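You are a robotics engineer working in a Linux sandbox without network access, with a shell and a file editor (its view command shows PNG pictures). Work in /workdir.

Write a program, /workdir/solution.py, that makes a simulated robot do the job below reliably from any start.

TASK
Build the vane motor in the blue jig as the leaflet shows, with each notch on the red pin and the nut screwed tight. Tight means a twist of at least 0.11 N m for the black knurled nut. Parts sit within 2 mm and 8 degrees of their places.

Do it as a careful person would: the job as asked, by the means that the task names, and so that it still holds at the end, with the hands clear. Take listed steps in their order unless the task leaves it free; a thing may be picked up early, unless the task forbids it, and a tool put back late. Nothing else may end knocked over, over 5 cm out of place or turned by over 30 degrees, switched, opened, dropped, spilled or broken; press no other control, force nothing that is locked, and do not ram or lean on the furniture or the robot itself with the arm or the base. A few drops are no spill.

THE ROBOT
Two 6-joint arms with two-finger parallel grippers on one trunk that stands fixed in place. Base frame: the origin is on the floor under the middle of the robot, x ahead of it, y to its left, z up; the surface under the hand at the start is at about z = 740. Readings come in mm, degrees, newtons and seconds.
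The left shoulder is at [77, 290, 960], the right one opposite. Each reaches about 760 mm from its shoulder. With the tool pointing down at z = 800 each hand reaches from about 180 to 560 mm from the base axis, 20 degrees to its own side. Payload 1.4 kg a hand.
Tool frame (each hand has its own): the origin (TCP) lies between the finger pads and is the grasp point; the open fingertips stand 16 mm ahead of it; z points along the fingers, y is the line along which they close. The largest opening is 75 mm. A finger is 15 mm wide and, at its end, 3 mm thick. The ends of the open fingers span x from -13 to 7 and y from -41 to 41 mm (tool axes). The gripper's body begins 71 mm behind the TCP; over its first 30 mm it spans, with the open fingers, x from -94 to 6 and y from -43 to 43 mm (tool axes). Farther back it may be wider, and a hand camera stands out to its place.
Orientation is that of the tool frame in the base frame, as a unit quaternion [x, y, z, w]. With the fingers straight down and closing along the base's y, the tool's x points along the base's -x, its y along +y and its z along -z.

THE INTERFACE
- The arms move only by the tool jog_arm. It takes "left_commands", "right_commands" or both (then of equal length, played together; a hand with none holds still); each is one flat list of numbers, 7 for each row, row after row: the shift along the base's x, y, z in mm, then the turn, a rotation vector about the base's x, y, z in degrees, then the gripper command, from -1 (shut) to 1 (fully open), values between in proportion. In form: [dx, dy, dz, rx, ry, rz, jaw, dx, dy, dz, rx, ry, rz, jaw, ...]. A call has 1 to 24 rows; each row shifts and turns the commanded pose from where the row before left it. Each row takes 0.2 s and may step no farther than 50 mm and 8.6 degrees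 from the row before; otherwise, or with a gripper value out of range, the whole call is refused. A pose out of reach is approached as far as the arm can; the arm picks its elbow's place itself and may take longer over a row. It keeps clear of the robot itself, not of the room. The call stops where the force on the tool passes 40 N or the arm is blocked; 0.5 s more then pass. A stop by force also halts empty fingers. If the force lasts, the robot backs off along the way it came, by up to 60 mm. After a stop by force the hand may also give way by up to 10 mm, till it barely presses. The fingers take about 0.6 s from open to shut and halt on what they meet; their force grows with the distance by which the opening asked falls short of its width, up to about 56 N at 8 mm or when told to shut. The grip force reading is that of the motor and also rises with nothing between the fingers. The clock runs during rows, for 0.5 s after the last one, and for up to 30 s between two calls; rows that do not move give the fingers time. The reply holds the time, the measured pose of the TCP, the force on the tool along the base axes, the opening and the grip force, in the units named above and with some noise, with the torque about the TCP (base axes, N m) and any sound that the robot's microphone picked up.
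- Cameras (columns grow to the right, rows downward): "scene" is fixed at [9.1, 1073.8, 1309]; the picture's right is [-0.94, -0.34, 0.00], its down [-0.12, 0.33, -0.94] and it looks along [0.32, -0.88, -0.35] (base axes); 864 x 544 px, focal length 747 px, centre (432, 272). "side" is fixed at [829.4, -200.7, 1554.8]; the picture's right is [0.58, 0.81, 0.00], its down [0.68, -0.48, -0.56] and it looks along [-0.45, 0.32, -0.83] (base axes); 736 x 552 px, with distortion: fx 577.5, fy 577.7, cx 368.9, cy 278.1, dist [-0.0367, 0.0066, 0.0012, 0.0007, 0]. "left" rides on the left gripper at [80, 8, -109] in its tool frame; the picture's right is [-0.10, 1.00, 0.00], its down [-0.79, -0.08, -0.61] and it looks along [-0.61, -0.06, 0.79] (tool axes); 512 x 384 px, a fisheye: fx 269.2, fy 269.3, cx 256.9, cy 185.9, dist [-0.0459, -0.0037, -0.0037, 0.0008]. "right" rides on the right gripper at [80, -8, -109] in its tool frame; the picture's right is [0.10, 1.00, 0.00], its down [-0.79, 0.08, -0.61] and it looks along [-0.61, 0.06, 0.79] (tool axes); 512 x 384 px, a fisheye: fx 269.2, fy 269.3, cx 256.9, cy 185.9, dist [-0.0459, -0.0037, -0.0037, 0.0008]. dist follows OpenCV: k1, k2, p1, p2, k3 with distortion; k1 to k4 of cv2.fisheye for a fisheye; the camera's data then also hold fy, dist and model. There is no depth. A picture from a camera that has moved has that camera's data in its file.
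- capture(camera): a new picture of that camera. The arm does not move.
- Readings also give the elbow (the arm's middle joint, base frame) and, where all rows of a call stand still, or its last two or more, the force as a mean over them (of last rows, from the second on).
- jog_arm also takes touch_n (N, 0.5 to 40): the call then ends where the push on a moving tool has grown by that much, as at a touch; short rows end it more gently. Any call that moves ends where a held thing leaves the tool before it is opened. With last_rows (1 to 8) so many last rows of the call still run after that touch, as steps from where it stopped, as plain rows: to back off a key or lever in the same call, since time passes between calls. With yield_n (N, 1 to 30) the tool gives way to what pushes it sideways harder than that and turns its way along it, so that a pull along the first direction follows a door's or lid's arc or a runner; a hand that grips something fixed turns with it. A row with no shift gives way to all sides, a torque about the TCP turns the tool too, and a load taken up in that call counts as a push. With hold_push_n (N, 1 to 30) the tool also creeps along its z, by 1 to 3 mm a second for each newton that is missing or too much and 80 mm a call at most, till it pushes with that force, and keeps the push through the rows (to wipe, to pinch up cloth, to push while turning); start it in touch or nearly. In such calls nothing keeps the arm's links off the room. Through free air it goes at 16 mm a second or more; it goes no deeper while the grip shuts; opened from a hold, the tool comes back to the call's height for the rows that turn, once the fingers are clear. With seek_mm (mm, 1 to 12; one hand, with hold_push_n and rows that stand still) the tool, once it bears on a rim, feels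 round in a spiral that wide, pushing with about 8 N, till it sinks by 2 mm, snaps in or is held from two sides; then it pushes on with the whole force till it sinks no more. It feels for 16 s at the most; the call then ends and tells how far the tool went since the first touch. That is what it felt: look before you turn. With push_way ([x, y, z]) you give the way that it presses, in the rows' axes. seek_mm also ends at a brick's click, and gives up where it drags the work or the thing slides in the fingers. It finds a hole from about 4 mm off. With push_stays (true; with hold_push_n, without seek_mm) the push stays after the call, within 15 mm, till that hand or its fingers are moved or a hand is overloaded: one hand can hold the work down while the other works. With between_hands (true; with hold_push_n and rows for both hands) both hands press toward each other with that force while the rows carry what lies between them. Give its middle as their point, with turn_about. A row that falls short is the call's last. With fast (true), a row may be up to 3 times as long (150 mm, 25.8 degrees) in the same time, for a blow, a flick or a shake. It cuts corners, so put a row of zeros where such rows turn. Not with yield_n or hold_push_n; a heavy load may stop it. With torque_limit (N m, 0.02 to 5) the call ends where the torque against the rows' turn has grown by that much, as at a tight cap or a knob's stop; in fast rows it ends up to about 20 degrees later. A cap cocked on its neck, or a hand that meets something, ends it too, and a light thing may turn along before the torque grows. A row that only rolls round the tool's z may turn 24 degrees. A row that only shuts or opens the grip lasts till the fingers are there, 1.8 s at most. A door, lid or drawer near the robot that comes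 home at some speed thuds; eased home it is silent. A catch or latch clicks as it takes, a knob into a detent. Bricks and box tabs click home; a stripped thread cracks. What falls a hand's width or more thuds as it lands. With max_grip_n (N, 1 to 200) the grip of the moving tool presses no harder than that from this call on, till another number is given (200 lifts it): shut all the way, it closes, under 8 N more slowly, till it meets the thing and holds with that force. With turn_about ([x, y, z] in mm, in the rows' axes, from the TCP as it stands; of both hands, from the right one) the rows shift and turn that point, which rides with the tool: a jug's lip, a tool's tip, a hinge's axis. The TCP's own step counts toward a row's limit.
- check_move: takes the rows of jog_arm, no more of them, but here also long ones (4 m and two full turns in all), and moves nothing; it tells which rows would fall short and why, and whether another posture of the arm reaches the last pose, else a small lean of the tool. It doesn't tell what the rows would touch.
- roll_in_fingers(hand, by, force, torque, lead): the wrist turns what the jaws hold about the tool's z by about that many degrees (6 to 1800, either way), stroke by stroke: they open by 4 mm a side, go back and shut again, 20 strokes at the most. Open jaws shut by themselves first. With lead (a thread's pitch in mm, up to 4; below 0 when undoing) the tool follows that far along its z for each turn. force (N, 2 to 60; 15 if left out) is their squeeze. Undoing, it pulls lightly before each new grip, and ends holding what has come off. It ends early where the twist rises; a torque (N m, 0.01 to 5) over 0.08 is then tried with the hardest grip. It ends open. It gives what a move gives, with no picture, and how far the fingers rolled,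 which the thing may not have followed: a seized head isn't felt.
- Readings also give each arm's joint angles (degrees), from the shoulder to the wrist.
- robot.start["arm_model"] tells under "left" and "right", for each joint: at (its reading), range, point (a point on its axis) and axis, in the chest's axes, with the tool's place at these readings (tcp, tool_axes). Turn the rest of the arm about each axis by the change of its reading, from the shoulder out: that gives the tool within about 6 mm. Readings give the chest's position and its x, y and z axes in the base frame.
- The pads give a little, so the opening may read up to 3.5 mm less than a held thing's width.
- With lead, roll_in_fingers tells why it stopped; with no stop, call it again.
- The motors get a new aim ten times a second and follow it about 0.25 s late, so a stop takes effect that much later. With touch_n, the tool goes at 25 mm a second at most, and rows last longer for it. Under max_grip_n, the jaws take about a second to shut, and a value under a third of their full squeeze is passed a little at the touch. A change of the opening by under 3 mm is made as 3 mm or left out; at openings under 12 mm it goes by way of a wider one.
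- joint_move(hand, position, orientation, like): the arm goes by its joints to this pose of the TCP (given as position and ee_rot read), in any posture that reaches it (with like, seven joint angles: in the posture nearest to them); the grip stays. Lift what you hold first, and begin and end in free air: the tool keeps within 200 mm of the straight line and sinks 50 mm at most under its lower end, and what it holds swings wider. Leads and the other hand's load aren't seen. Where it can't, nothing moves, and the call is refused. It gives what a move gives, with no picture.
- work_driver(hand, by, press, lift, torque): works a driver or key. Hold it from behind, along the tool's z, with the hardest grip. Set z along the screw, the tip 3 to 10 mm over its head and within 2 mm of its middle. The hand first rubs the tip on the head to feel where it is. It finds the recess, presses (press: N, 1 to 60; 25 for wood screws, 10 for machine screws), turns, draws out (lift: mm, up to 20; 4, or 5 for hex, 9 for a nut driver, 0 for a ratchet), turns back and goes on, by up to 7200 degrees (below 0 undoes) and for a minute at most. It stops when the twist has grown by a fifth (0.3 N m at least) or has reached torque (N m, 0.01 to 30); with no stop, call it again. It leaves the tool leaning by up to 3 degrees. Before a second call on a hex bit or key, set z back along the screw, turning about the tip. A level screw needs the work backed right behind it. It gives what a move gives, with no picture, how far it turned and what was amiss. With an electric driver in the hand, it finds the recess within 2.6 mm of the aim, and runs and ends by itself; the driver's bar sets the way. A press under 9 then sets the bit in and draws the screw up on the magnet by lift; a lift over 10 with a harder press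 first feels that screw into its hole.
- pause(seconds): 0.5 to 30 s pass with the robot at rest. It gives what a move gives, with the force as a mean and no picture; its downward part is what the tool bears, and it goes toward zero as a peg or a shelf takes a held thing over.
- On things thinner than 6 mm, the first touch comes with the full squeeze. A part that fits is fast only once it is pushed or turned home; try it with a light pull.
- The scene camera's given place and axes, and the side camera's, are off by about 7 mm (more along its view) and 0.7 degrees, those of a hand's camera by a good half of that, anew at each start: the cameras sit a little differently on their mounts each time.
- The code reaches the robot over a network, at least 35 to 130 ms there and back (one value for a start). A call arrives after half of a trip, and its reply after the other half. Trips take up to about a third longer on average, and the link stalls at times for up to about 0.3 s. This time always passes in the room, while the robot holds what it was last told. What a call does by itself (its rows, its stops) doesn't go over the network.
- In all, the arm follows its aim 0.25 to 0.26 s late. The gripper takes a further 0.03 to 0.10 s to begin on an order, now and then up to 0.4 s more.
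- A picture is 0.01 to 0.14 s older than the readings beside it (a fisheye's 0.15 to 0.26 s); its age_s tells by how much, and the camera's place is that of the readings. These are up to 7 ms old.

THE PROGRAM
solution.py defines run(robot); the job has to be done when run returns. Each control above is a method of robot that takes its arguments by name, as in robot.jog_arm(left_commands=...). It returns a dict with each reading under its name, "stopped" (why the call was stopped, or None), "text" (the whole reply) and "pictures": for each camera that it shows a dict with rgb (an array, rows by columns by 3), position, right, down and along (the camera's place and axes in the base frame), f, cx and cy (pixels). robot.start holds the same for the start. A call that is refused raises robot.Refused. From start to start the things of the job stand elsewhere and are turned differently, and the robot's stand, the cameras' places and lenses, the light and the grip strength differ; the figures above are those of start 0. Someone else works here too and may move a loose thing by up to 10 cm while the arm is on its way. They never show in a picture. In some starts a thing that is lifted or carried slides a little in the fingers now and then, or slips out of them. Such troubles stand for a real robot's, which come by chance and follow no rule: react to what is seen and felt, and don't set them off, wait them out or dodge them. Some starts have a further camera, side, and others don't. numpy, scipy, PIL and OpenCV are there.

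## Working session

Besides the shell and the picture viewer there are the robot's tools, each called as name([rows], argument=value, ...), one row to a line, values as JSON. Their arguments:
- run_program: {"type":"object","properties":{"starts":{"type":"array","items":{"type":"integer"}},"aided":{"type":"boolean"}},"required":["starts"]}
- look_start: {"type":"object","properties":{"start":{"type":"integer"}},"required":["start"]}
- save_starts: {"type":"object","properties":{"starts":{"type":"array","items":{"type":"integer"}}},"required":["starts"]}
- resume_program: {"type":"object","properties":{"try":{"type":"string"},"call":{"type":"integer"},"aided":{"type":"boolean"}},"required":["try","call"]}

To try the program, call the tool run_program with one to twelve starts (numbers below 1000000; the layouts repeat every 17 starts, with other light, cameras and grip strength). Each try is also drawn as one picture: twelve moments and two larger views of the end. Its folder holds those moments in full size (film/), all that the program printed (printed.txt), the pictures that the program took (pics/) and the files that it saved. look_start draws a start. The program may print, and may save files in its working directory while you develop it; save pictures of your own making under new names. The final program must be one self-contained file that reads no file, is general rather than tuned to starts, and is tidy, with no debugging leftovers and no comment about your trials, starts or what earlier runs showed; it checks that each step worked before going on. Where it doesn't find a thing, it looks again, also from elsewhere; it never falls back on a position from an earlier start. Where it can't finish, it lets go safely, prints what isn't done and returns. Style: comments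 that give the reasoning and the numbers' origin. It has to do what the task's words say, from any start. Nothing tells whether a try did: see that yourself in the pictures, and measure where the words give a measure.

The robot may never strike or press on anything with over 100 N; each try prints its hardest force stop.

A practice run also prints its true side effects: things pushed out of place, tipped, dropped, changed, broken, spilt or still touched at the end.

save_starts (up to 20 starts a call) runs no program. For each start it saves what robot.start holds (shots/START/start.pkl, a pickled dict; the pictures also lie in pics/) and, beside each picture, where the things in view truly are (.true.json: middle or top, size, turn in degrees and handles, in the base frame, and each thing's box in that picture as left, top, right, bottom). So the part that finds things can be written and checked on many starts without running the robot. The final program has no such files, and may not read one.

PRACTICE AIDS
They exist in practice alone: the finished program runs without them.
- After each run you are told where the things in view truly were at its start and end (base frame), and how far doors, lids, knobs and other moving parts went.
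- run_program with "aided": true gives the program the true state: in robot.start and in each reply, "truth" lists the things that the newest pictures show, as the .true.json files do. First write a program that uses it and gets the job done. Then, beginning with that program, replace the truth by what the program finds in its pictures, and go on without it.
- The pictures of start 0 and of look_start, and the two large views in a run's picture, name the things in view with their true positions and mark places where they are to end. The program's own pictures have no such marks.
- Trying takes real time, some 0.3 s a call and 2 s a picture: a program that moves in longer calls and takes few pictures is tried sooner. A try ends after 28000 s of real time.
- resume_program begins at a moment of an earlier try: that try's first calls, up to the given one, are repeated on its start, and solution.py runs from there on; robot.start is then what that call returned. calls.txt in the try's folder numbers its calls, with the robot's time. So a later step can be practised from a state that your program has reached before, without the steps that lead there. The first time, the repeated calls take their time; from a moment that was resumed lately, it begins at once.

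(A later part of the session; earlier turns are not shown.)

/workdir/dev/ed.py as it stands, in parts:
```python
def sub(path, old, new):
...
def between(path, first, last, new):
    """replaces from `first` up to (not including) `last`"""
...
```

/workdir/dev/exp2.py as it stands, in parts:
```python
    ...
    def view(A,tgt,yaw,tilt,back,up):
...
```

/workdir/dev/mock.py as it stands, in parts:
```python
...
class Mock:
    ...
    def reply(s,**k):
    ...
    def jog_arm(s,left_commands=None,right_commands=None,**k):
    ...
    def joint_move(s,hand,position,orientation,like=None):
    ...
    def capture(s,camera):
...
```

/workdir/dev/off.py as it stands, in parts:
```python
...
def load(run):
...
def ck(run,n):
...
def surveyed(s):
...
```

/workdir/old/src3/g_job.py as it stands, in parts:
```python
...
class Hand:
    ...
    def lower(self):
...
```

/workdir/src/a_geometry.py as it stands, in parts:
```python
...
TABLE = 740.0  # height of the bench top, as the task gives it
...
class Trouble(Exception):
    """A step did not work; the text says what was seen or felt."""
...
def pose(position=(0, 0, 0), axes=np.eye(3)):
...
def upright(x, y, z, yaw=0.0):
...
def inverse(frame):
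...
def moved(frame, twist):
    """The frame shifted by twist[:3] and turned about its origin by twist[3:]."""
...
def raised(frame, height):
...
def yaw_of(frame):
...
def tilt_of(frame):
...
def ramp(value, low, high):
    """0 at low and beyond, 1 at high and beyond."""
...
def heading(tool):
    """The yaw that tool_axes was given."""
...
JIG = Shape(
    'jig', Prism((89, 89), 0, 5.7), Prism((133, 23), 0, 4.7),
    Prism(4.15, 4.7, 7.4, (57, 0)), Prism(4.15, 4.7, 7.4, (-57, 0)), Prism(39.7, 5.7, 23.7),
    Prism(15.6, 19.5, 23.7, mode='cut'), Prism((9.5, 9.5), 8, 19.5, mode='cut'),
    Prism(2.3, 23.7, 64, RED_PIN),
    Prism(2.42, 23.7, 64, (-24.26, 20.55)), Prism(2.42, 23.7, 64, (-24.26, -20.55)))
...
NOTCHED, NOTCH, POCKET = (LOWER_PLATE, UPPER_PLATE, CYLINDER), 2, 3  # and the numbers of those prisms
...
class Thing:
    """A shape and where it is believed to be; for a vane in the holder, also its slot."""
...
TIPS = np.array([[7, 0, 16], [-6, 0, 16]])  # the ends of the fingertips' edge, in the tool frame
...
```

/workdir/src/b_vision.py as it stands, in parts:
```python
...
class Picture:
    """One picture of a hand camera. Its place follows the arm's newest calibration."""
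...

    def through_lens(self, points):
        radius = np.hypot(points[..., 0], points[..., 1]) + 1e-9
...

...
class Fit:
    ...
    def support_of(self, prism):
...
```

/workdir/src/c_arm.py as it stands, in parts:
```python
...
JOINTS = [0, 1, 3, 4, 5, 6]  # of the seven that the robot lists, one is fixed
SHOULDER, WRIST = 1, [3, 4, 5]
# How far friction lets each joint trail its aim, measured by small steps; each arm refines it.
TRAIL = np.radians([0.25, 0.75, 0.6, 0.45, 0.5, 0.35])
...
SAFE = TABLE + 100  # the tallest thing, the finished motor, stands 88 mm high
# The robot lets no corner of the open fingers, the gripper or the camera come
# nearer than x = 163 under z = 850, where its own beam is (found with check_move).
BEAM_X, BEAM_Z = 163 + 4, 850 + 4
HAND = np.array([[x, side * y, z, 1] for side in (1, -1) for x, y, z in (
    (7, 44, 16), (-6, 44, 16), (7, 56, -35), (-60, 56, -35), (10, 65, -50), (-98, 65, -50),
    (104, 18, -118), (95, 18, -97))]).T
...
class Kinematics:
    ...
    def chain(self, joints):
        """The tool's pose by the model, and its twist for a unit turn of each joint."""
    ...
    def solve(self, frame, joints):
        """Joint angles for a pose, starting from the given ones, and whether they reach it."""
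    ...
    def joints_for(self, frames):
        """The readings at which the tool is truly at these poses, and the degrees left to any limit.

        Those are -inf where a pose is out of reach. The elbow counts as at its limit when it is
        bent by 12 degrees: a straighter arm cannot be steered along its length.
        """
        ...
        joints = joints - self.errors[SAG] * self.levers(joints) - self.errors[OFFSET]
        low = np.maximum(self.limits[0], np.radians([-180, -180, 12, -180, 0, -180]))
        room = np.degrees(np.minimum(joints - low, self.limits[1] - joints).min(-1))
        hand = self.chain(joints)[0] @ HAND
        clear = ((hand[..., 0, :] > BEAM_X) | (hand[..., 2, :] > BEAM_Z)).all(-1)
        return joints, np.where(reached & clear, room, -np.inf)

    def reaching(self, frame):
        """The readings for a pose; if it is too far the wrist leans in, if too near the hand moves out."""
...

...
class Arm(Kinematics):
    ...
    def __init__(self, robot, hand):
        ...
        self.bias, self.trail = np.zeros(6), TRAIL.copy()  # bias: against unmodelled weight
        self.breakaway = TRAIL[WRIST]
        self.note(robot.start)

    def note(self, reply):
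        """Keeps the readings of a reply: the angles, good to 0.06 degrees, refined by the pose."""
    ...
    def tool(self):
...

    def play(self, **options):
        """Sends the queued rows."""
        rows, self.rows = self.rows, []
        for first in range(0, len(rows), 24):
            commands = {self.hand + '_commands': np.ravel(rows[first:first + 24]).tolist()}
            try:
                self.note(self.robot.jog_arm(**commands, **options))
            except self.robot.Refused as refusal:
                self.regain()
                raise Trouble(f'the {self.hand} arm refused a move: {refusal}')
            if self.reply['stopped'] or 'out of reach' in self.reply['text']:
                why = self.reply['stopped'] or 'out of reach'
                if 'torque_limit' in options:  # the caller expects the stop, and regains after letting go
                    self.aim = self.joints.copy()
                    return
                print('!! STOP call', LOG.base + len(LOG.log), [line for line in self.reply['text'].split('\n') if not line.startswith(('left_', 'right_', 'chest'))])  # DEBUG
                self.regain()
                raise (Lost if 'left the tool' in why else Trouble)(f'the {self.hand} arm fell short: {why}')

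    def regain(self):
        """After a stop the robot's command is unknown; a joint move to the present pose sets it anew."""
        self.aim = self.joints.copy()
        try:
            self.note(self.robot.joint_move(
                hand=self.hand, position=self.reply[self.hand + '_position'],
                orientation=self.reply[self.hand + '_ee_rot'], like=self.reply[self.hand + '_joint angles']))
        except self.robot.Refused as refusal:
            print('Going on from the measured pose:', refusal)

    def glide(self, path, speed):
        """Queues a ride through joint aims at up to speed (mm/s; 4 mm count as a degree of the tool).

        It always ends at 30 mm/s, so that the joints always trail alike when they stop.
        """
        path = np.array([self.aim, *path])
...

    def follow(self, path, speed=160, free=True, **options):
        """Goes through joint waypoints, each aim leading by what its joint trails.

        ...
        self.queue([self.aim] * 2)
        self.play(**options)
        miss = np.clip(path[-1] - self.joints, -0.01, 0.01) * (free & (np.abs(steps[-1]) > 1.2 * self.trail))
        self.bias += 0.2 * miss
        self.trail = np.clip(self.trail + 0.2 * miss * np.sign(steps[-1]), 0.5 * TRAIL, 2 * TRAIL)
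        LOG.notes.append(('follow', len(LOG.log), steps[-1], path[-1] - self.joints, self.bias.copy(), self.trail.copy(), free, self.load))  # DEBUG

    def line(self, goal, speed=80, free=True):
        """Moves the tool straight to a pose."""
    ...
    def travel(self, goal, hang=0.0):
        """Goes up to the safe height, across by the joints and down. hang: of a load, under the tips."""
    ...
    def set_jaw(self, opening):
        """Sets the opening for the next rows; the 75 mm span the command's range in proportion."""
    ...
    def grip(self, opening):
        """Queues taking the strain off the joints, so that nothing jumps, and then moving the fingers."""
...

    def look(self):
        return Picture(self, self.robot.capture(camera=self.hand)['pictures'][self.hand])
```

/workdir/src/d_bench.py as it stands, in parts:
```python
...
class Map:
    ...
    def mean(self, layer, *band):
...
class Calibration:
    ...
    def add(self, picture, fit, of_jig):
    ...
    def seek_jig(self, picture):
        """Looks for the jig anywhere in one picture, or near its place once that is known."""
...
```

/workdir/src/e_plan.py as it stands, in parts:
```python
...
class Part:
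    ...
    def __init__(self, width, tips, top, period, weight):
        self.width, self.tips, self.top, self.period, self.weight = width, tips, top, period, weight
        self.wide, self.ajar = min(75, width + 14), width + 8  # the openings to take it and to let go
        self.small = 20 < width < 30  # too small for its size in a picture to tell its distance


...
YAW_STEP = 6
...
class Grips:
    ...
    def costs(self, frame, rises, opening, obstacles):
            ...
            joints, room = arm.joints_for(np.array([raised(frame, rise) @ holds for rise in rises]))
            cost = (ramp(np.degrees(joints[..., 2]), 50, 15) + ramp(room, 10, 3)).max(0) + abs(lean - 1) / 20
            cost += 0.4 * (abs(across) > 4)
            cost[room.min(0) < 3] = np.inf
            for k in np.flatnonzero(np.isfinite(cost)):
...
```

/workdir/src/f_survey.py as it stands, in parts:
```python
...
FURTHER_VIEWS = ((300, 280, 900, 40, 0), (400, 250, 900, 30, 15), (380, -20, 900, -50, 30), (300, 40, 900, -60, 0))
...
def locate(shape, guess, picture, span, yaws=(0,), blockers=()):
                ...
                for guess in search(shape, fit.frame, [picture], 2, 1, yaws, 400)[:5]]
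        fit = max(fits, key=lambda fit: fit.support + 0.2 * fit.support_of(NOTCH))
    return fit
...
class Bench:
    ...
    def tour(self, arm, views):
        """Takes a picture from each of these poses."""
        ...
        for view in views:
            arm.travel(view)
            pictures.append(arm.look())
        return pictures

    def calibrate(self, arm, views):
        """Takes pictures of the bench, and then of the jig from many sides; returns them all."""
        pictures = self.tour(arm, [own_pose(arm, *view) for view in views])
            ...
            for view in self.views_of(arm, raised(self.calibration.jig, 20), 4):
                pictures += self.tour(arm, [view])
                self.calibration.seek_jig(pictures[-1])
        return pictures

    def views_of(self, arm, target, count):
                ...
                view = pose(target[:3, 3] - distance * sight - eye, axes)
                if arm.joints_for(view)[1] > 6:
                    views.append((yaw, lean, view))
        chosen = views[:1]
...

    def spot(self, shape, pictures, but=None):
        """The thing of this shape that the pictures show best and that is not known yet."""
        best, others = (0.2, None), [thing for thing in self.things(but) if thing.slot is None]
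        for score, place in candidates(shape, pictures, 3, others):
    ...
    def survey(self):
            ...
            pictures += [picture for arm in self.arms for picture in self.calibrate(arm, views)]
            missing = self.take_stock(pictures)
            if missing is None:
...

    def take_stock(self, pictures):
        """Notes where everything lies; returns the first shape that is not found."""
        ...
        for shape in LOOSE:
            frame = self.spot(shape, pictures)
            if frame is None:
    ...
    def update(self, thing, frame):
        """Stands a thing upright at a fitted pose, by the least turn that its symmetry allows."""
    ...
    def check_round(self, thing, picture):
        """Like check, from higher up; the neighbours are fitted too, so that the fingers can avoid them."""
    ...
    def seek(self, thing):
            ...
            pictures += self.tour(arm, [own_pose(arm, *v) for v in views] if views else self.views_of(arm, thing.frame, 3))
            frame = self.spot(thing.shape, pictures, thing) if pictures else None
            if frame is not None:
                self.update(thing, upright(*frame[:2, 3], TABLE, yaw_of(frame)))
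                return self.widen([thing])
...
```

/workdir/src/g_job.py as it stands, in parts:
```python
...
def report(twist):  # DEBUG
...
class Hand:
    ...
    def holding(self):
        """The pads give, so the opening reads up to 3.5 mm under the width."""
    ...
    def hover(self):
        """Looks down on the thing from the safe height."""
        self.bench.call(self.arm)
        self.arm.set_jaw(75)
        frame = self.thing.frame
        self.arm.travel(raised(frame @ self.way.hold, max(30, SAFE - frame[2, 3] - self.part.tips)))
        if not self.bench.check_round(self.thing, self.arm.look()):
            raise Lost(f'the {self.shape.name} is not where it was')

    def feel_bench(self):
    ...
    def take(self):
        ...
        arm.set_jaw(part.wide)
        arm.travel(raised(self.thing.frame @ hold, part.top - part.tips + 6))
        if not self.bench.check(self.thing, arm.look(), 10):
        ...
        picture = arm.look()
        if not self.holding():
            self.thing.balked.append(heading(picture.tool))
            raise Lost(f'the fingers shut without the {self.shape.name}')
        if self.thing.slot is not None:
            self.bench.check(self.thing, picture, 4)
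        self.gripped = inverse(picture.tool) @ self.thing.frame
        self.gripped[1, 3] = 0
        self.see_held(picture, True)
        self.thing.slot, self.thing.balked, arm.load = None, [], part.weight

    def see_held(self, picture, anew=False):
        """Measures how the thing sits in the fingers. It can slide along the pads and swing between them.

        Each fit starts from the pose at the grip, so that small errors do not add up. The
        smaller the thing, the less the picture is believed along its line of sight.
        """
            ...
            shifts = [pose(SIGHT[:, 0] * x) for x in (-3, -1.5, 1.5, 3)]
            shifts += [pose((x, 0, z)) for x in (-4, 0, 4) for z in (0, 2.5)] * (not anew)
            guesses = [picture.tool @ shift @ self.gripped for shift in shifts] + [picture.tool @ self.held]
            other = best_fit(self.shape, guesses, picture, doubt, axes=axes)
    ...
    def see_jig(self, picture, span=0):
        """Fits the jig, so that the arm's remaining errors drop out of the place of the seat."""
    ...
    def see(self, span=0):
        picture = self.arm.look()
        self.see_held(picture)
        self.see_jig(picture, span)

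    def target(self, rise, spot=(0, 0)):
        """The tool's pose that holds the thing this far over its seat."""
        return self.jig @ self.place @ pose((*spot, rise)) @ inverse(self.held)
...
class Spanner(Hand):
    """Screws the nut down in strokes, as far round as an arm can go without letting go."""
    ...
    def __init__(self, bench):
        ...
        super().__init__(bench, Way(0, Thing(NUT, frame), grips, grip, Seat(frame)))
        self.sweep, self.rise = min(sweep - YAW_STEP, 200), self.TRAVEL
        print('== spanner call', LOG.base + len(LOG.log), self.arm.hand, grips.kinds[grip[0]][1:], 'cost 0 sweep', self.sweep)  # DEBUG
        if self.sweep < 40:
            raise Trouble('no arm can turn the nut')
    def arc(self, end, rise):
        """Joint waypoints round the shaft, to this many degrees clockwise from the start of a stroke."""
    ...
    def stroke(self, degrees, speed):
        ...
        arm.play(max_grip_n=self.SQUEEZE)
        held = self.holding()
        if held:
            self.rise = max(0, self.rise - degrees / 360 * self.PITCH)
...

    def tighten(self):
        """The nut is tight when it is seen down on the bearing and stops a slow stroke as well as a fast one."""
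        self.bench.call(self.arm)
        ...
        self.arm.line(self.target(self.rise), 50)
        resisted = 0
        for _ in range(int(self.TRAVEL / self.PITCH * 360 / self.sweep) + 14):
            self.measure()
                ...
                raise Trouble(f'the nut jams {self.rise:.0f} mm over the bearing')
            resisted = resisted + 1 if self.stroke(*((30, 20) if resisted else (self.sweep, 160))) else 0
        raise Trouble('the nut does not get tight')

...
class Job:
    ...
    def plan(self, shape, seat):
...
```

View /workdir/pics/f.png

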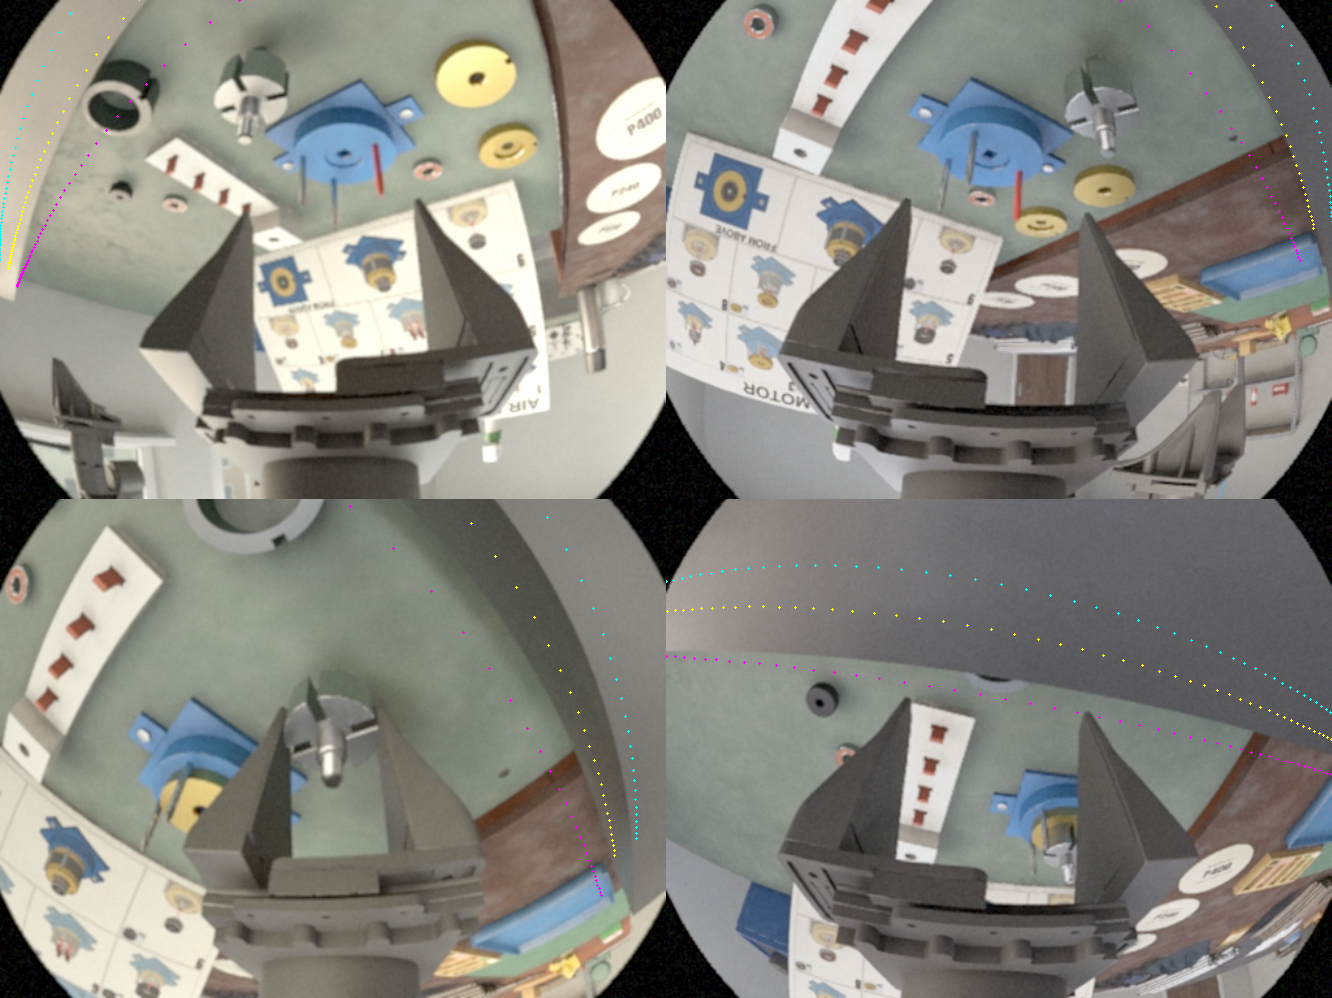

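```bash
cd /workdir && cat > dev/t43.py <<'E'
exec(open('/workdir/dev/off.py').read())
for run,call in (('026_start140',101),('026_start137',145)):
    st,log,notes=pickle.load(open(f'/workdir/runs/{run}/log.pkl','rb')); job=ck(run,call); a=job.arms[0]
    prev=[r for n,k,r in log[:call-1] if 'left_position' in r][-1]; a.note(prev); T=a.chain(a.joints)[0]; q=a.joints
    print(run,[n for n,k,r in log[call-4:call+2]])
    for i,row in enumerate(np.reshape(log[call-1][1]['left_commands'],(-1,7))):
        T=moved(T,np.r_[row[:3],np.radians(row[3:6])]); q=a.solve(T,q)[0]; H=T@HAND; low=H[2]<870
        print(i+1,T[:3,3].round(),round(heading(T)),np.degrees(q).round(),'minx low',H[0][low].min().round() if low.any() else None,'corner',H[:3,H[0].argmin()].round())
    r=log[call-1][2]; print(r['left_position'],r['left_joint angles'],r['left_elbow'],r['right_position'])
E
python3 dev/t43.py
```

```text
026_start140 ['jog_arm', 'jog_arm', 'capture', 'jog_arm', 'jog_arm', 'jog_arm']
1 [217.  33. 880.] -134 [ 60.   5. 122.  42.  76. -73.] minx low 179.0 corner [109.  25. 948.]
2 [212.  35. 880.] -131 [ 61.   5. 122.  42.  77. -69.] minx low 174.0 corner [105.  21. 948.]
3 [204.  39. 881.] -126 [ 63.   4. 123.  42.  80. -62.] minx low 163.0 corner [ 97.  13. 947.]
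4 [191.  43. 881.] -118 [ 66.   2. 125.  41.  83. -52.] minx low 149.0 corner [ 89.   2. 945.]
5 [179.  47. 881.] -111 [ 69.   1. 126.  40.  86. -41.] minx low 136.0 corner [ 82.  -9. 944.]
6 [166.  50. 882.] -103 [ 72.   0. 127.  40.  90. -31.] minx low 123.0 corner [ 77. -19. 943.]
7 [154.  52. 882.] -95 [ 74.  -1. 128.  39.  93. -21.] minx low 112.0 corner [ 75. -28. 942.]
8 [142.  53. 882.] -88 [ 77.  -2. 130.  38.  96. -11.] minx low 101.0 corner [ 70.  70. 918.]
9 [131.  54. 882.] -80 [ 80.  -4. 131.  37.  99.  -1.] minx low 90.0 corner [ 57.  62. 917.]
10 [120.  53. 882.] -72 [ 83.  -6. 133.  36. 102.   8.] minx low 81.0 corner [ 45.  54. 916.]
11 [109.  53. 881.] -65 [ 85.  -7. 134.  36. 105.  18.] minx low 72.0 corner [ 22. 164. 951.]
12 [ 99.  52. 880.] -57 [ 88.  -7. 134.  36. 107.  29.] minx low 65.0 corner [ -3. 153. 947.]
13 [ 90.  49. 880.] -49 [ 90.  -7. 135.  36. 110.  38.] minx low 59.0 corner [-24. 141. 941.]
14 [ 82.  44. 881.] -42 [ 93.  -9. 136.  35. 113.  48.] minx low 54.0 corner [-42. 127. 935.]
15 [ 75.  41. 882.] -35 [ 95. -10. 137.  35. 115.  56.] minx low 51.0 corner [-56. 115. 932.]
16 [ 70.  39. 883.] -31 [ 97. -10. 138.  34. 117.  61.] minx low 49.0 corner [-65. 106. 930.]
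17 [ 68.  37. 884.] -28 [ 98. -11. 138.  34. 118.  65.] minx low 91.0 corner [-71. 100. 930.]
18 [ 66.  36. 885.] -26 [ 98. -11. 139.  34. 118.  67.] minx low 89.0 corner [-73.  97. 929.]
19 [ 66.  36. 885.] -26 [ 98. -11. 139.  34. 118.  67.] minx low 89.0 corner [-73.  97. 929.]
20 [ 66.  36. 885.] -26 [ 98. -11. 139.  34. 118.  67.] minx low 89.0 corner [-73.  97. 929.]
[200.9, 38.8, 874.9] [62.8, 4.9, 0.0, 123.2, 41.7, 78.7, -63.5] [79.1, 261.9, 1223.1] [254.9, -338.1, 952.0]
026_start137 ['jog_arm', 'capture', 'jog_arm', 'jog_arm', 'joint_move', 'jog_arm']
1 [179. 176. 886.] 0 [ 36. -10. 136.  55.  89.  36.] minx low 184.0 corner [  78.  158. 1007.]
2 [178. 180. 886.] -3 [ 36. -10. 136.  55.  89.  33.] minx low 185.0 corner [  76.  167. 1007.]
3 [175. 185. 886.] -8 [ 36. -10. 136.  56.  88.  27.] minx low 174.0 corner [  75.  184. 1008.]
4 [173. 193. 886.] -16 [ 35. -11. 137.  56.  87.  19.] minx low 178.0 corner [  74.  207. 1010.]
5 [172. 200. 886.] -24 [ 35. -11. 137.  56.  87.  10.] minx low 183.0 corner [  78.  230. 1009.]
6 [173. 206. 885.] -32 [ 34. -12. 138.  56.  86.   2.] minx low 189.0 corner [  84.  251. 1009.]
7 [174. 212. 884.] -40 [ 34. -12. 138.  56.  85.  -6.] minx low 195.0 corner [  93.  271. 1007.]
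8 [175. 218. 883.] -48 [ 33. -12. 139.  57.  84. -15.] minx low 202.0 corner [ 104.  289. 1005.]
9 [178. 222. 882.] -56 [ 33. -13. 139.  57.  84. -23.] minx low 208.0 corner [ 117.  306. 1002.]
10 [180. 226. 881.] -64 [ 32. -13. 140.  57.  83. -32.] minx low 215.0 corner [124. 210. 939.]
11 [183. 229. 879.] -72 [ 32. -14. 140.  57.  82. -40.] minx low 138.0 corner [125. 223. 938.]
12 [187. 231. 878.] -80 [ 31. -14. 141.  57.  81. -49.] minx low 141.0 corner [128. 235. 936.]
13 [190. 232. 876.] -87 [ 31. -14. 141.  57.  80. -57.] minx low 144.0 corner [133. 246. 934.]
14 [194. 233. 874.] -95 [ 30. -15. 142.  57.  80. -66.] minx low 147.0 corner [129. 149. 946.]
15 [197. 232. 873.] -103 [ 30. -15. 142.  57.  79. -74.] minx low 151.0 corner [121. 160. 946.]
16 [200. 231. 871.] -111 [ 29. -16. 142.  58.  78. -83.] minx low 155.0 corner [115. 172. 946.]
17 [203. 228. 870.] -119 [ 28. -16. 143.  58.  77. -91.] minx low 159.0 corner [110. 185. 945.]
18 [205. 226. 868.] -126 [ 28. -16. 143.  58.  76. -98.] minx low 164.0 corner [107. 195. 944.]
19 [207. 224. 868.] -131 [  27.  -17.  144.   58.   76. -104.] minx low 167.0 corner [106. 203. 943.]
20 [208. 222. 867.] -134 [  27.  -17.  144.   58.   75. -107.] minx low 169.0 corner [105. 208. 943.]
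21 [208. 221. 867.] -135 [  27.  -17.  144.   58.   75. -109.] minx low 170.0 corner [105. 211. 942.]
22 [208. 221. 867.] -135 [  27.  -17.  144.   58.   75. -109.] minx low 170.0 corner [105. 211. 942.]
23 [208. 221. 867.] -135 [  27.  -17.  144.   58.   75. -109.] minx low 170.0 corner [105. 211. 942.]
[177.8, 198.0, 889.4] [34.8, -11.4, 0.0, 136.2, 56.3, 86.8, 9.6] [33.9, 318.1, 1219.0] [232.8, -333.7, 951.5]
```

```bash
cd /workdir && for r in runs/025_* runs/026_start138 runs/026_start143 runs/026_start147 runs/026_start149; do echo "## $r $(grep '== spanner' $r/trace.txt | cut -c1-70)"; grep '   stroke' $r/trace.txt | python3 -c "
import sys,re
print(' '.join('%s:%s%s'%(m[1],m[2],'' if m[3].strip()=='None' else 'T' if 'torque' in m[3] else 'L') for m in (re.match(r' +stroke (\d+) \[.*?\] \[.*?\] (\S+) \S+ \S+ (.*)',l) for l in sys.stdin) if m))"; done; grep -h '   stroke' runs/026_start147/trace.txt | tail -8 | cut -c1-220
```

```text
## runs/025_start119 == spanner call 343 left (8, 1.6666666666666665) cost 0 sweep 200
200:0.04 200:0.06 200:0.02 200:0.05 200:0.06 200:0.06 200:0.05 200:0.02 200:0.06 200:0.05 200:0.36 200:-0.06T 30:0.17T
## runs/025_start122 == spanner call 275 left (8, 1.6666666666666665) cost 0 sweep 200
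200:0.07 200:0.09 200:0.03 200:0.1 200:0.07 200:0.09 200:0.04 200:0.07 200:0.05 200:0.07 200:-0.03L 200:-0.04T 30:0.24 200:-0.04T 30:0.26 200:-0.04T 30:0.08T
## runs/025_start124 == spanner call 263 left (0, 1.0) cost 0 sweep 200
200:0.08 200:0.08 200:0.04 200:0.06 200:0.06 200:0.02 200:0.03 200:0.07 200:0.05 200:0.04 200:0.1 200:-0.01T 30:0.4 200:0.08 200:0.13 200:0.09 200:0.08 200:-0.08T 30:0.43 200:0.07 200:-0.04T 30:0.11T
## runs/025_start129 == spanner call 354 left (36, 4.0) cost 0 sweep 144
144:0.01 144:0.07 144:0.01 144:0.03 144:0.0 144:0.04 144:0.06 144:0.08 144:0.03 144:0.07 144:0.04 144:0.05 144:0.08 144:0.05 144:0.14 144:-0.07T 30:0.16T
## runs/026_start138 == spanner call 276 right (8, 1.6666666666666665) cost 0 sweep 200
200:0.07 200:0.04 200:0.05 200:0.04 200:0.05 200:0.05 200:0.04 200:0.06 200:0.08 200:0.07 200:0.36 200:0.4 200:0.43 200:0.36 200:0.38 200:0.36 200:0.36 200:0.42 200:0.38 200:0.4 200:0.39 200:0.38 200:0.36 200:0.44 200:0.4 200:0.37 200:0.35 200:-0.03L 200:0.34 200:-0.06 200:0.33 200:-0.03 200:0.0L 200:0.4 200:0.03 200:0.37 200:-0.04T 30:0.33 200:-0.05L 200:-0.11T 30:0.1T
## runs/026_start143 == spanner call 438 left (0, 1.0) cost 0 sweep 200
200:0.07 200:0.05 200:0.06 200:0.04 200:0.04 200:0.08 200:0.1 200:0.05 200:0.08 200:0.06 200:0.38 200:-0.09T 30:0.07T
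## runs/026_start147 == spanner call 347 left (8, 1.6666666666666665) cost 0 sweep 200
200:0.09 200:0.1 200:0.09 200:0.06 200:0.07 200:0.08 200:0.09 200:0.06 200:0.08 200:0.05 200:-0.03T 30:0.04T
## runs/026_start149 == spanner call 262 left (0, 1.0) cost 0 sweep 200
200:0.07 200:0.04 200:0.07 200:0.06 200:0.07 200:0.07 200:0.06 200:0.07 200:0.05 200:0.05 200:0.13 200:-0.03T 30:0.19T
   stroke 200 [  2.1  -1.4   5.4  -0.4   0.4 160.2] [2.8, -1.5, 0.4] 0.07 25.8 40.0 None
   stroke 200 [  3.4  -1.7   5.1  -0.6   0.1 160.2] [5.7, -2.4, 0.5] 0.08 25.3 35.2 None
   stroke 200 [  1.6  -1.8   2.2  -0.2   0.4 160.3] [4.9, -2.7, 0.2] 0.09 25.4 39.7 None
   stroke 200 [  2.1  -1.4   1.5  -0.2   0.4 160.1] [3.4, -1.8, 1.4] 0.06 25.8 39.2 None
   stroke 200 [  3.2  -2.5   2.1  -0.6   0.6 160.3] [2.8, -0.8, 0.5] 0.08 25.3 37.2 None
   stroke 200 [  2.   -2.   -0.1  -0.2   0.4 160.1] [4.3, -2.5, -0.2] 0.05 25.6 35.2 None
   stroke 200 [  2.1  -1.3  -0.1  -0.    0.3 174.6] [-1.7, 1.0, -0.7] -0.03 25.4 35.2 stopped in row 4 (left hand): the torque grew by the amount asked; the commanded pose is n
   stroke 30 [ 0.1 -1.2 -1.6 -0.   0.  -2.9] [-1.2, -0.4, -1.0] 0.04 25.3 39.7 stopped in row 8 (left hand): the torque grew by the amount asked; the commanded pose is n
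```

```bash
cd /workdir && grep -E '   stroke|  nut ' runs/025_start124/trace.txt | tail -28 | cut -c1-150;  grep -E '   stroke|  nut ' runs/026_start138/trace.txt | sed -n 18,30p | cut -c1-150; python3 - <<'E'
import pickle,glob
for run in glob.glob('/workdir/runs/02[56]*'):
    st,log,notes=pickle.load(open(run+'/log.pkl','rb')); S=set()
    for i,(n,k,r) in enumerate(log):
        for l in r.get('text','').split('\n'):
            if any(w in l.lower() for w in('sound','heard','crack','thud','click')): S.add((i+1,l[:100]))
    print(run[-12:],sorted(S))
E
```

```text
   stroke 200 [  3.9  -2.8   3.3  -1.3   1.2 160.6] [3.8, -1.4, 0.9] 0.05 25.7 40.1 None
  nut 98 0.63 2.3 hand [ 0.7  0.7  1.4 -0.4 -0.2 -0.4] [(820.0, 68.0)]
   stroke 200 [  4.2  -2.2   1.4  -1.2   0.7 160.5] [3.6, -1.4, 0.0] 0.04 25.4 36.2 None
  nut 97 0.75 1.7 hand [ 0.   0.5  0.9 -0.4 -0.2  0.3] [(820.0, -128.0)]
   stroke 200 [  2.   -1.    0.8  -0.6   0.7 160.8] [2.9, -1.3, -1.4] 0.1 25.2 34.3 None
  nut 98 0.74 1.0 hand [ 0.2  0.3  0.7 -0.1 -0.   0.1] [(819.0, 53.0)]
   stroke 200 [   2.1    0.1    0.2   -0.1   -1.2 -175.1] [-3.0, 2.5, 0.2] -0.01 25.4 35.1 stopped in row 3 (left hand): the torque grew by the amount
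  nut 100 0.79 0.6 hand [-1.6 -1.8  2.7  0.  -0.2 -0.4] [(819.0, 55.0)]
   stroke 30 [  1.    0.8   1.4   0.7   0.3 -27.7] [-3.7, 1.4, 0.9] 0.4 25.2 33.8 None
  nut 98 0.76 0.8 hand [-0.7  0.8  2.  -0.1 -0.1 -0.2] [(819.0, 53.0)]
   stroke 200 [  1.8  -1.2   1.3  -0.2   0.3 160.5] [2.8, -2.0, 0.7] 0.08 25.2 34.9 None
  nut 97 0.75 0.6 hand [ 0.4  0.3 -0.2 -0.5 -0.1 -0.3] [(819.0, 53.0)]
   stroke 200 [  0.6  -0.   -0.4  -0.1   0.3 160.4] [2.6, -2.7, 0.3] 0.13 25.2 35.2 None
  nut 100 0.79 0.8 hand [-1.8 -1.1  1.9  0.5 -0.1 -0.1] [(819.0, 53.0)]
   stroke 200 [  1.3  -1.3   1.5  -0.4   0.2 160.4] [3.7, -2.0, 0.8] 0.09 25.2 34.9 None
  nut 98 0.78 1.0 hand [ 1.1  0.1 -0.   0.1 -0.1 -0.3] [(819.0, 53.0)]
   stroke 200 [  1.   -1.1   0.1  -0.    0.1 160.3] [-1.2, 2.5, 0.5] 0.08 25.2 34.6 None
  nut 98 0.8 0.7 hand [-0.6  0.7 -0.6 -0.5 -0.3  0.1] [(819.0, 53.0)]
   stroke 200 [   2.7   -0.7   -0.6    0.3   -0.8 -173.9] [-3.8, 3.0, -0.2] -0.08 25.4 39.2 stopped in row 3 (left hand): the torque grew by the amoun
  nut 98 0.81 0.9 hand [ 1.4  0.9 -0.4  0.4 -0.1 -0.5] [(819.0, 56.0)]
   stroke 30 [  3.5  -0.5  -1.1   0.7  -0.6 -27.4] [-4.4, 1.7, 0.1] 0.43 25.2 34.5 None
  nut 98 0.77 0.9 hand [ 0.4  0.6  0.5  0.2 -0.4 -0.2] [(819.0, 53.0)]
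   stroke 200 [  0.5  -1.4   0.5  -0.    0.6 160.6] [0.4, 0.6, -1.1] 0.07 25.2 34.7 None
  nut 97 0.75 1.1 hand [-0.2  0.4  0.1 -0.2 -0.   0.3] [(819.0, 53.0)]
   stroke 200 [   2.1   -0.7    0.3   -0.2   -1.  -175.2] [-3.7, 1.7, 0.7] -0.04 25.4 35.0 stopped in row 3 (left hand): the torque grew by the amount
  nut 98 0.77 0.8 hand [ 1.   0.5 -0.6 -0.7 -0.  -0.2] [(819.0, 55.0)]
   stroke 30 [  3.9   0.1  -0.9   1.1  -0.6 -25.9] [-0.2, -0.9, -0.2] 0.11 25.4 34.5 stopped in row 8 (left hand): the torque grew by the amount asked
  nut 100 0.82 1.1 hand [-1.  -0.9  1.6  0.5 -0.2 -0.1] [(819.0, 53.0)]
  nut 93 0.63 2.7 hand [-2.8  1.   3.5  0.2  0.3 -0.4] [(822.0, 166.0)]
   stroke 200 [  2.2   1.8   0.2  -0.5  -0.2 160.3] [6.8, 4.6, 0.2] 0.06 25.5 35.4 None
  nut 94 0.64 2.0 hand [-3.2 -0.8  3.1  0.1  0.2 -0.4] [(821.0, -33.0)]
   stroke 200 [  2.5   1.7   0.1  -0.5  -0.2 160.3] [5.2, 3.7, -0.4] 0.08 25.7 35.7 None
  nut 92 0.66 0.9 hand [-0.1 -0.8  2.6  0.1 -0.2 -0.2] [(820.0, 128.0)]
   stroke 200 [  1.1   1.6   2.8  -0.1  -0.1 160.3] [-0.4, 1.4, -0.4] 0.07 25.0 36.1 None
  nut 92 0.65 0.2 hand [-2.3 -0.8  0.7  0.1  0.1 -0.2] [(820.0, -71.0)]
   stroke 200 [  1.2   0.9   3.4  -0.4   0.3 162.1] [4.1, 3.3, -0.4] 0.36 25.2 33.6 None
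  nut 92 0.63 -0.2 hand [-2.6 -0.4  0.5  0.1  0.2  0.1] [(819.0, 115.0)]
   stroke 200 [ -0.1   0.6  -0.1   0.1   0.2 161.9] [-3.8, -1.2, -2.3] 0.4 25.2 33.6 None
  nut 91 0.62 -0.1 hand [-1.5 -1.2  0.6 -0.  -0.1 -0.4] [(819.0, 115.0)]
   stroke 200 [ -0.6  -0.3  -1.3   0.3   0.8 162.3] [6.0, 2.6, 0.7] 0.43 25.2 32.6 None
  nut 92 0.62 -0.2 hand [-1.9 -0.5 -1.1  0.3 -0.1 -0.1] [(819.0, 115.0)]
026_start143 []
025_start119 []
026_start140 []
025_start122 []
025_start124 []
025_start129 []
026_start147 []
026_start149 []
026_start137 []
026_start138 []
```

```bash
cd /workdir && cp -r src src_bak9 && cat > /tmp/e1.py <<'E'
exec(open('/workdir/dev/ed.py').read())
# steady pictures
sub('b','''    def through_lens(self, points):''','''    def drift(self, earlier):
        """By how many pixels the scene has moved since an earlier picture."""
        before, now = (np.uint8(picture.rgb.mean(2)) for picture in (earlier, self))
        corners = cv2.goodFeaturesToTrack(before, 60, 0.02, 8, mask=np.uint8(self.free))
        if corners is None:
            return 0
        found = cv2.calcOpticalFlowPyrLK(before, now, corners, None)[0]
        return np.percentile(np.linalg.norm(found - corners, axis=2), 70)  # a held thing stays put

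    def through_lens(self, points):''')
between('c','    def look(self):',None,'''    def capture(self):
        return Picture(self, self.robot.capture(camera=self.hand)['pictures'][self.hand])

    def look(self):
        """A picture taken at rest. A stretched arm creeps on for a while, and its pictures lag by degrees."""
        picture = self.capture()
        for _ in range(4 if np.degrees(self.joints[ELBOW]) < 50 else 0):
            self.note(self.robot.pause(seconds=0.5))
            earlier, picture = picture, self.capture()
            if (drift := picture.drift(earlier)) > 0.3: print('   drift', round(drift, 1), round(np.degrees(self.joints[ELBOW])))  # DEBUG
            if picture.drift(earlier) < 0.5:
                break
        return picture


''')
sub('c','SHOULDER, WRIST = 1, [3, 4, 5]','SHOULDER, ELBOW, WRIST = 1, 2, [3, 4, 5]')
sub('c','''# nearer than x = 163 under z = 850, where its own beam is (found with check_move).
BEAM_X, BEAM_Z = 163 + 4, 850 + 4
''','''# nearer than x = 163 under z = 860, where its own beam is, nor within 70 mm of the
# axis of the arm's own shoulder (found with check_move).
BEAM_X, BEAM_Z, MAST = 163 + 4, 860 + 8, 70 + 25
''')
sub('c','''        bent by 12 degrees: a''','''        bent by 20 degrees: a''')
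sub('c','''[-180, -180, 12, -180, 0, -180]''','''[-180, -180, 20, -180, 0, -180]''')
sub('c','''        hand = self.chain(joints)[0] @ HAND
        clear = ((hand[..., 0, :] > BEAM_X) | (hand[..., 2, :] > BEAM_Z)).all(-1)
''','''        x, y, z, _ = np.moveaxis(self.chain(joints)[0] @ HAND, -2, 0)
        clear = (((x > BEAM_X) | (z > BEAM_Z)) & (np.hypot(x - self.pivots[0, 0], y - self.pivots[0, 1]) > MAST)).all(-1)
''')
sub('c','''    def reaching(self, frame):''','''    def sight_line(self, frames, thing):
        """How far in front of the beam's edge the camera's view of a thing's near side passes."""
        eye = (frames @ self.mount)[..., :3, 3]
        x, z = thing.frame[0, 3] - min(thing.shape.radius, 30), thing.frame[2, 3]
        return x + (eye[..., 0] - x) * np.minimum(1, (BEAM_Z - 18 - z) / (eye[..., 2] - z)) - (BEAM_X - 10)

    def reaching(self, frame):''')
sub('c','''        self.breakaway = TRAIL[WRIST]
''','''        self.breakaway = TRAIL[WRIST]
        self.adrift = False  # after a stop, until the robot's command is known again
''')
between('c','    def play(self, **options):','    def glide(','''    def play(self, **options):
        """Sends the queued rows. A stop is trouble, except that under a torque limit it is returned."""
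        rows, self.rows = self.rows, []
        for first in range(0, len(rows), 24):
            commands = {self.hand + '_commands': np.ravel(rows[first:first + 24]).tolist()}
            try:
                self.note(self.robot.jog_arm(**commands, **options))
                why = self.reply['stopped'] or 'out of reach' * ('out of reach' in self.reply['text'])
            except self.robot.Refused as refusal:
                why = str(refusal)
            if why:
                self.aim, self.adrift = self.joints.copy(), True
                if 'torque_limit' in options:
                    return why
                print('!! STOP call', LOG.base + len(LOG.log), [line for line in self.reply['text'].split('\\n') if not line.startswith(('left_', 'right_', 'chest'))])  # DEBUG
                self.regain()
                raise (Lost if 'left the tool' in why else Trouble)(f'the {self.hand} arm fell short: {why}')
        if self.adrift:
            self.regain()
        return ''

    def regain(self):
        """After a stop the robot's command is unknown; a joint move to the present pose sets it anew."""
        joints = self.joints
        try:
            self.note(self.robot.joint_move(
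                hand=self.hand, position=self.reply[self.hand + '_position'],
                orientation=self.reply[self.hand + '_ee_rot'], like=self.reply[self.hand + '_joint angles']))
            self.aim, self.adrift = joints, False
        except self.robot.Refused:
            pass  # the command is near the measured pose; the next move tries again

''')
sub('c','''        self.play(**options)
        miss = np.clip''','''        stop = self.play(**options)
        miss = np.clip''')
sub('c','''free, self.load))  # DEBUG
''','''free, self.load))  # DEBUG
        return stop
''')
# plan
sub('e','''            cost = (ramp(np.degrees(joints[..., 2]), 50, 15) + ramp(room, 10, 3)).max(0) + abs(lean - 1) / 20
            cost += 0.4 * (abs(across) > 4)
''','''            elbow = np.degrees(joints[..., ELBOW])  # the straighter, the more the arm creeps and jumps
            cost = (ramp(elbow, 55, 35) + 2 * ramp(elbow, 35, 20) + ramp(room, 10, 3)).max(0) + abs(lean - 1) / 20
            cost += 0.4 * (abs(across) > 4)
            for rise in (0, SAFE - frame[2, 3]):
                cost += 4 * ramp(arm.sight_line(raised(frame, rise) @ holds, Thing(self.shape, frame)), 5, -5)
''')
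sub('e','''        self.wide, self.ajar = min(75, width + 14), width + 8''','''        self.wide, self.ajar = min(75, width + max(14, tips / 1.5)), width + 8''')
# views
sub('f','''                if arm.joints_for(view)[1] > 6:
''','''                if arm.joints_for(view)[1] > 6 and view[0, 3] > BEAM_X and arm.sight_line(view, Thing(JIG, target)) > 0:
''')
sub('f','''    def spot(self, shape, pictures, but=None):
        """The thing of this shape that the pictures show best and that is not known yet."""
        best, others = (0.2, None),''','''    def spot(self, shape, pictures, last, but=None):
        """The thing of this shape that the pictures show best and that is not known yet.

        A thing in plain view has a merit over 0.7, a chance likeness seldom over 0.5. A weak
        match is taken only when these are the last pictures.
        """
        best, others = (0.2 if last else 0.55, None),''')
sub('f','''self.take_stock(pictures)''','''self.take_stock(pictures, views is FURTHER_VIEWS)''')
sub('f','''def take_stock(self, pictures):''','''def take_stock(self, pictures, last):''')
sub('f','''frame = self.spot(shape, pictures)''','''frame = self.spot(shape, pictures, last)''')
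sub('f','''            frame = self.spot(thing.shape, pictures, thing) if pictures else None
''','''            frame = pictures and self.spot(thing.shape, pictures, views is FURTHER_VIEWS and arm is arms[1], thing)
''')
sub('f','''            if frame is not None:
                self.update(thing, upright(*frame[:2, 3], TABLE, yaw_of(frame)))''','''            if pictures and frame is not None:
                self.update(thing, upright(*frame[:2, 3], TABLE, yaw_of(frame)))''')
sub('f','''            arm.travel(view)
            pictures.append(arm.look())
''','''            try:
                arm.travel(view)
                pictures.append(arm.look())
            except Trouble as trouble:
                print(f'A view is left out: {trouble}.')
''')
sub('f','''                pictures += self.tour(arm, [view])
                self.calibration.seek_jig(pictures[-1])
''','''                for picture in self.tour(arm, [view]):
                    pictures.append(picture)
                    self.calibration.seek_jig(picture)
''')
sub('f','fit.support + 0.2 * fit.support_of(NOTCH)','fit.support + 0.15 * fit.support_of(NOTCH)')
# hand
sub('g','''        if not self.bench.check_round(self.thing, self.arm.look()):
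''','''        if not self.bench.check_round(self.thing, self.arm.look()):
            self.thing.balked.append(heading(self.arm.tool()))
''')
sub('g','part.top - part.tips + 6))','part.top - part.tips + 11))')
sub('g','''            shifts += [pose((x, 0, z)) for x in (-4, 0, 4) for z in (0, 2.5)] * (not anew)
''','''            if not anew:
                shifts += [pose((x, 0, z)) for x in (-4, 0, 4) for z in (0, 2.5)]
                shifts += [moved(pose(TIPS.mean(0)), np.radians([0, 0, 0, 0, swing, 0])) @ pose(-TIPS.mean(0))
                           for swing in (-12, -6, 6, 12)]
''')
sub('g','''        self.see_held(picture)
        self.see_jig(picture, span)
''','''        self.see_held(picture)
        self.see_jig(picture, span)
        if tilt_of(self.way.hold @ self.held) > 10:
            raise Trouble(f'the {self.shape.name} has swung round in the fingers')
''')
sub('g','''        self.sweep, self.rise = min(sweep - YAW_STEP, 200), self.TRAVEL
''','''        self.sweep, self.rise = min(sweep - YAW_STEP, 200), self.TRAVEL
        self.idle = [0.1]  # torque readings of strokes that ran free: the wrist's own friction
''')
between('g','''        held = self.holding()
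        if held:''','''    def tighten(self):
        """The nut is''','''        if not self.holding():
            raise Trouble('the fingers shut without the nut')
        self.rise = max(0, self.rise - degrees / 360 * self.PITCH)
        stop = arm.follow(self.arc(degrees, self.rise - 1), speed, False, torque_limit=self.TORQUE)
        # The robot may miss a twist that rises within a row; then the reading at the end shows it.
        twist = arm.reply[arm.hand + '_ft_torque'][2]
        resisted = 'torque' in stop or 'left the tool' in stop or twist > np.median(self.idle) + self.TORQUE
        self.idle += [twist] * (not stop and not resisted)
        print('   stroke', degrees, report(self.miss()), arm.reply[arm.hand + '_ft_force'], twist, arm.opening, arm.reply[arm.hand + '_finger_force'], stop[:90] or None)  # DEBUG
        arm.grip(self.OPENING)
        arm.play()
        arm.follow(self.arc(0, self.rise))
        return resisted

''')
between('g','''        """The nut is tight when''','''        self.bench.call(self.arm)
        self.arm.set_jaw(self.OPENING)''','''        """The nut is tight when it is seen down on the bearing and resists two strokes in a row.

        Pads that slip fast over the knurl may show little torque, so near the end every
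        other stroke is a short, slow one.
        """
''')
sub('g','''        resisted = 0
        for _ in range(int(self.TRAVEL / self.PITCH * 360 / self.sweep) + 14):''','''        resisted, short = 0, False
        for _ in range(int(self.TRAVEL / self.PITCH * 360 / self.sweep) + 24):''')
sub('g','''            resisted = resisted + 1 if self.stroke(*((30, 20) if resisted else (self.sweep, 160))) else 0
''','''            short = resisted > 0 or (self.rise < 1.2 and not short)
            resisted = resisted + 1 if self.stroke(*((30, 20) if short else (self.sweep, 160))) else 0
''')
E
python3 /tmp/e1.py && cat > dev/plan.py <<'E'
"""plan.py [layouts]: the planner alone"""
exec(open('/workdir/dev/off.py').read())
for s in [int(a) for a in sys.argv[1:]] or range(17):
    job=surveyed(s); b=job.bench; out=[]; t0=time.time()
    try:
      for k in range(24):
        if len(b.built)==len(STEPS): break
        shape,seat=STEPS[len(b.built)]; w=job.plan(shape,seat); a=w.arm
        el=min(np.degrees(a.joints_for(f@w.hold)[0][2]) for f in (w.thing.frame,w.seat.frame))
        out.append('%s%s%d:%.1f%s%s'%(''.join(x[0] for x in shape.name.split()).upper(),a.hand[0],w.grips.kinds[w.grip[0]][1],w.cost,'/e%d'%el*int(el<35),'>' if w.seat.gate==0 else ''))
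        w.thing.frame=w.seat.frame; w.thing.slot=None
        if w.seat.gate: b.loose.remove(w.thing); b.built.append(Thing(shape,inverse(b.calibration.jig)@w.seat.frame))
      class LOG: base=0; log=[]
      import io,contextlib
      with contextlib.redirect_stdout(io.StringIO()): sp=Spanner(b)
      out.append('sweep %d %s%d'%(sp.sweep,sp.arm.hand[0],sp.way.grips.kinds[sp.way.grip[0]][1]))
    except Trouble as t: out.append('TROUBLE %s'%t)
    print(s,*out,'%.0fs'%(time.time()-t0),flush=True)
E
export OMP_NUM_THREADS=1 OPENBLAS_NUM_THREADS=1; (python3 dev/plan.py 0 1 2 3 4 5 6 7 8 > /tmp/p1 2>&1 &  python3 dev/plan.py 9 10 11 12 13 14 15 16 > /tmp/p2 2>&1; wait); cat /tmp/p1 /tmp/p2
```

```text
0 Bl0:0.1 LPl0:0.1 Rl0:0.1 Cl0:0.1 Vl0:2.4 Vl8:2.6 Vr36:5.1 Vr36:5.2 UPl0:3.2> UPl0:0.1 Br0:3.2> Bl0:0.1 Nr30:3.4 sweep 200 l8 31s
1 Bl0:0.1 LPl0:0.1 Rr24:5.4> Rl0:0.1 Cl8:0.9 Vl8:2.2 Vl16:3.1 Vr36:5.5 Vr36:6.3 UPl24:2.3 Br0:3.2> Bl0:0.1 Nl0:0.1 sweep 200 l8 34s
2 Br8:1.3 LPr24:2.3 Rr0:1.0 Cl30:6.9> Cr0:1.0 Vr0:1.4 Vr16:3.1 Vr8:3.2 Vr24:4.3 UPl30:6.5> UPr0:0.1 Br30:2.9 Nr0:0.1 sweep 200 r8 25s
3 Br8:1.1 LPl0:0.5 Rr0:0.9 Cr8:1.5 Vr8:2.7 Vr16:2.9 Vr30:4.1 Vr24:4.3 UPl0:0.2 Bl0:1.5 Nl0:0.1 sweep 200 l8 15s
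4 Bl0:0.4 LPl0:0.1 Rl0:0.1 Cl-8:12.0> Cl0:0.1 Vl0:0.9 Vl0:0.9 Vr-8:2.4 Vr8:2.7 UPl0:0.1 Bl0:0.1 Nl0:0.1 sweep 200 l0 19s
5 Bl0:0.1 LPl0:0.1 Rr16:1.9 Cl0:0.1 Vl0:0.9 Vl0:1.3 Vl0:1.7 Vl24:4.3 UPr0:3.2> UPl0:0.1 Bl0:0.1 Nr0:1.2 sweep 200 l0 15s
6 Bl30:3.1 LPl0:0.1 Rr0:3.2> Rl0:0.1 Cl0:0.1 Vl8:2.2 Vl16:2.8 Vl0:3.1 Vr30:4.4 UPl36:5.1/e33 TROUBLE no arm can bring the bearing to the jig 16s
7 Bl0:0.3 LPl0:0.1 Rl0:0.1 Cl0:0.1 Vl0:2.1 Vl8:2.2 Vr30:4.1 Vr30:4.4 UPl16:3.3/e32 TROUBLE no arm can bring the bearing to the jig 15s
8 Bl0:0.1 LPl0:0.1 Rl0:0.1 Cl0:0.5 Vl0:1.0 Vl0:1.1 Vl0:1.5 Vr30:4.4 UPl0:3.2> UPl0:0.1 TROUBLE no arm can bring the bearing to the jig 15s
9 Br8:1.1 LPl0:0.1 Rl0:0.1 Cl0:3.2> Cl0:0.1 Vl0:0.9 Vl0:0.9 Vl0:2.3 Vr24:4.3 UPl16:1.9 Bl-8:4.9 Nl-8:0.9 sweep 200 l0 20s
10 Bl36:3.6 LPl-8:1.9 Rr24:2.6 Cl0:5.2> Cr-8:2.1 Vr-8:2.1 Vl24:4.3 Vl24:5.4 Vl24:5.7 UPl0:5.7> UPr-8:1.5 Br24:2.7 Nr-8:1.5 sweep 132 l30 23s
11 Br8:1.0 LPl0:0.1 Rr0:0.8 Cr8:1.2 Vr8:2.5 Vr8:2.7 Vl16:3.3 Vl24:4.3 UPl0:0.1 TROUBLE no arm can bring the bearing to the jig 11s
12 Bl0:0.1 LPl0:0.1 Rr0:3.2> Rl0:0.1 Cl24:5.9> Cl0:0.2 Vl0:1.3 Vl8:2.4 Vl16:3.1 Vl24:4.3 UPl0:0.6 Bl0:0.1 Nl36:4.1 sweep 200 l8 18s
13 Bl0:0.1 LPl0:0.1 Rl0:0.1 Cl0:0.1 Vl0:0.9 Vl0:0.9 Vl0:1.3 Vl24:4.3 UPl8:0.7 Bl8:1.4 Nl8:1.2 sweep 200 l0 14s
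14 Bl8:0.7 LPl0:0.1 Rl0:0.1 Cl0:0.1 Vl8:2.2 Vl16:3.1 Vl24:4.3 Vl24:6.4 UPl0:0.1 Bl24:2.3 Nr0:4.0> Nl0:0.1 sweep 200 l8 25s
15 Bl0:0.1 LPl0:0.1 Rl24:2.6 Cl0:0.1 Vl8:1.7 Vl0:2.2 Vl8:2.7 Vl24:4.3 UPl0:0.1 Bl24:2.8 Nr30:3.0 sweep 200 l0 11s
16 Bl0:0.1 LPl0:0.1 Rl8:1.1 Cl8:0.7 Vl0:0.9 Vl0:0.9 Vl0:1.3 Vl30:4.1 UPl0:0.1 Bl-8:0.9 Nl0:0.1 sweep 200 l0 10s
```

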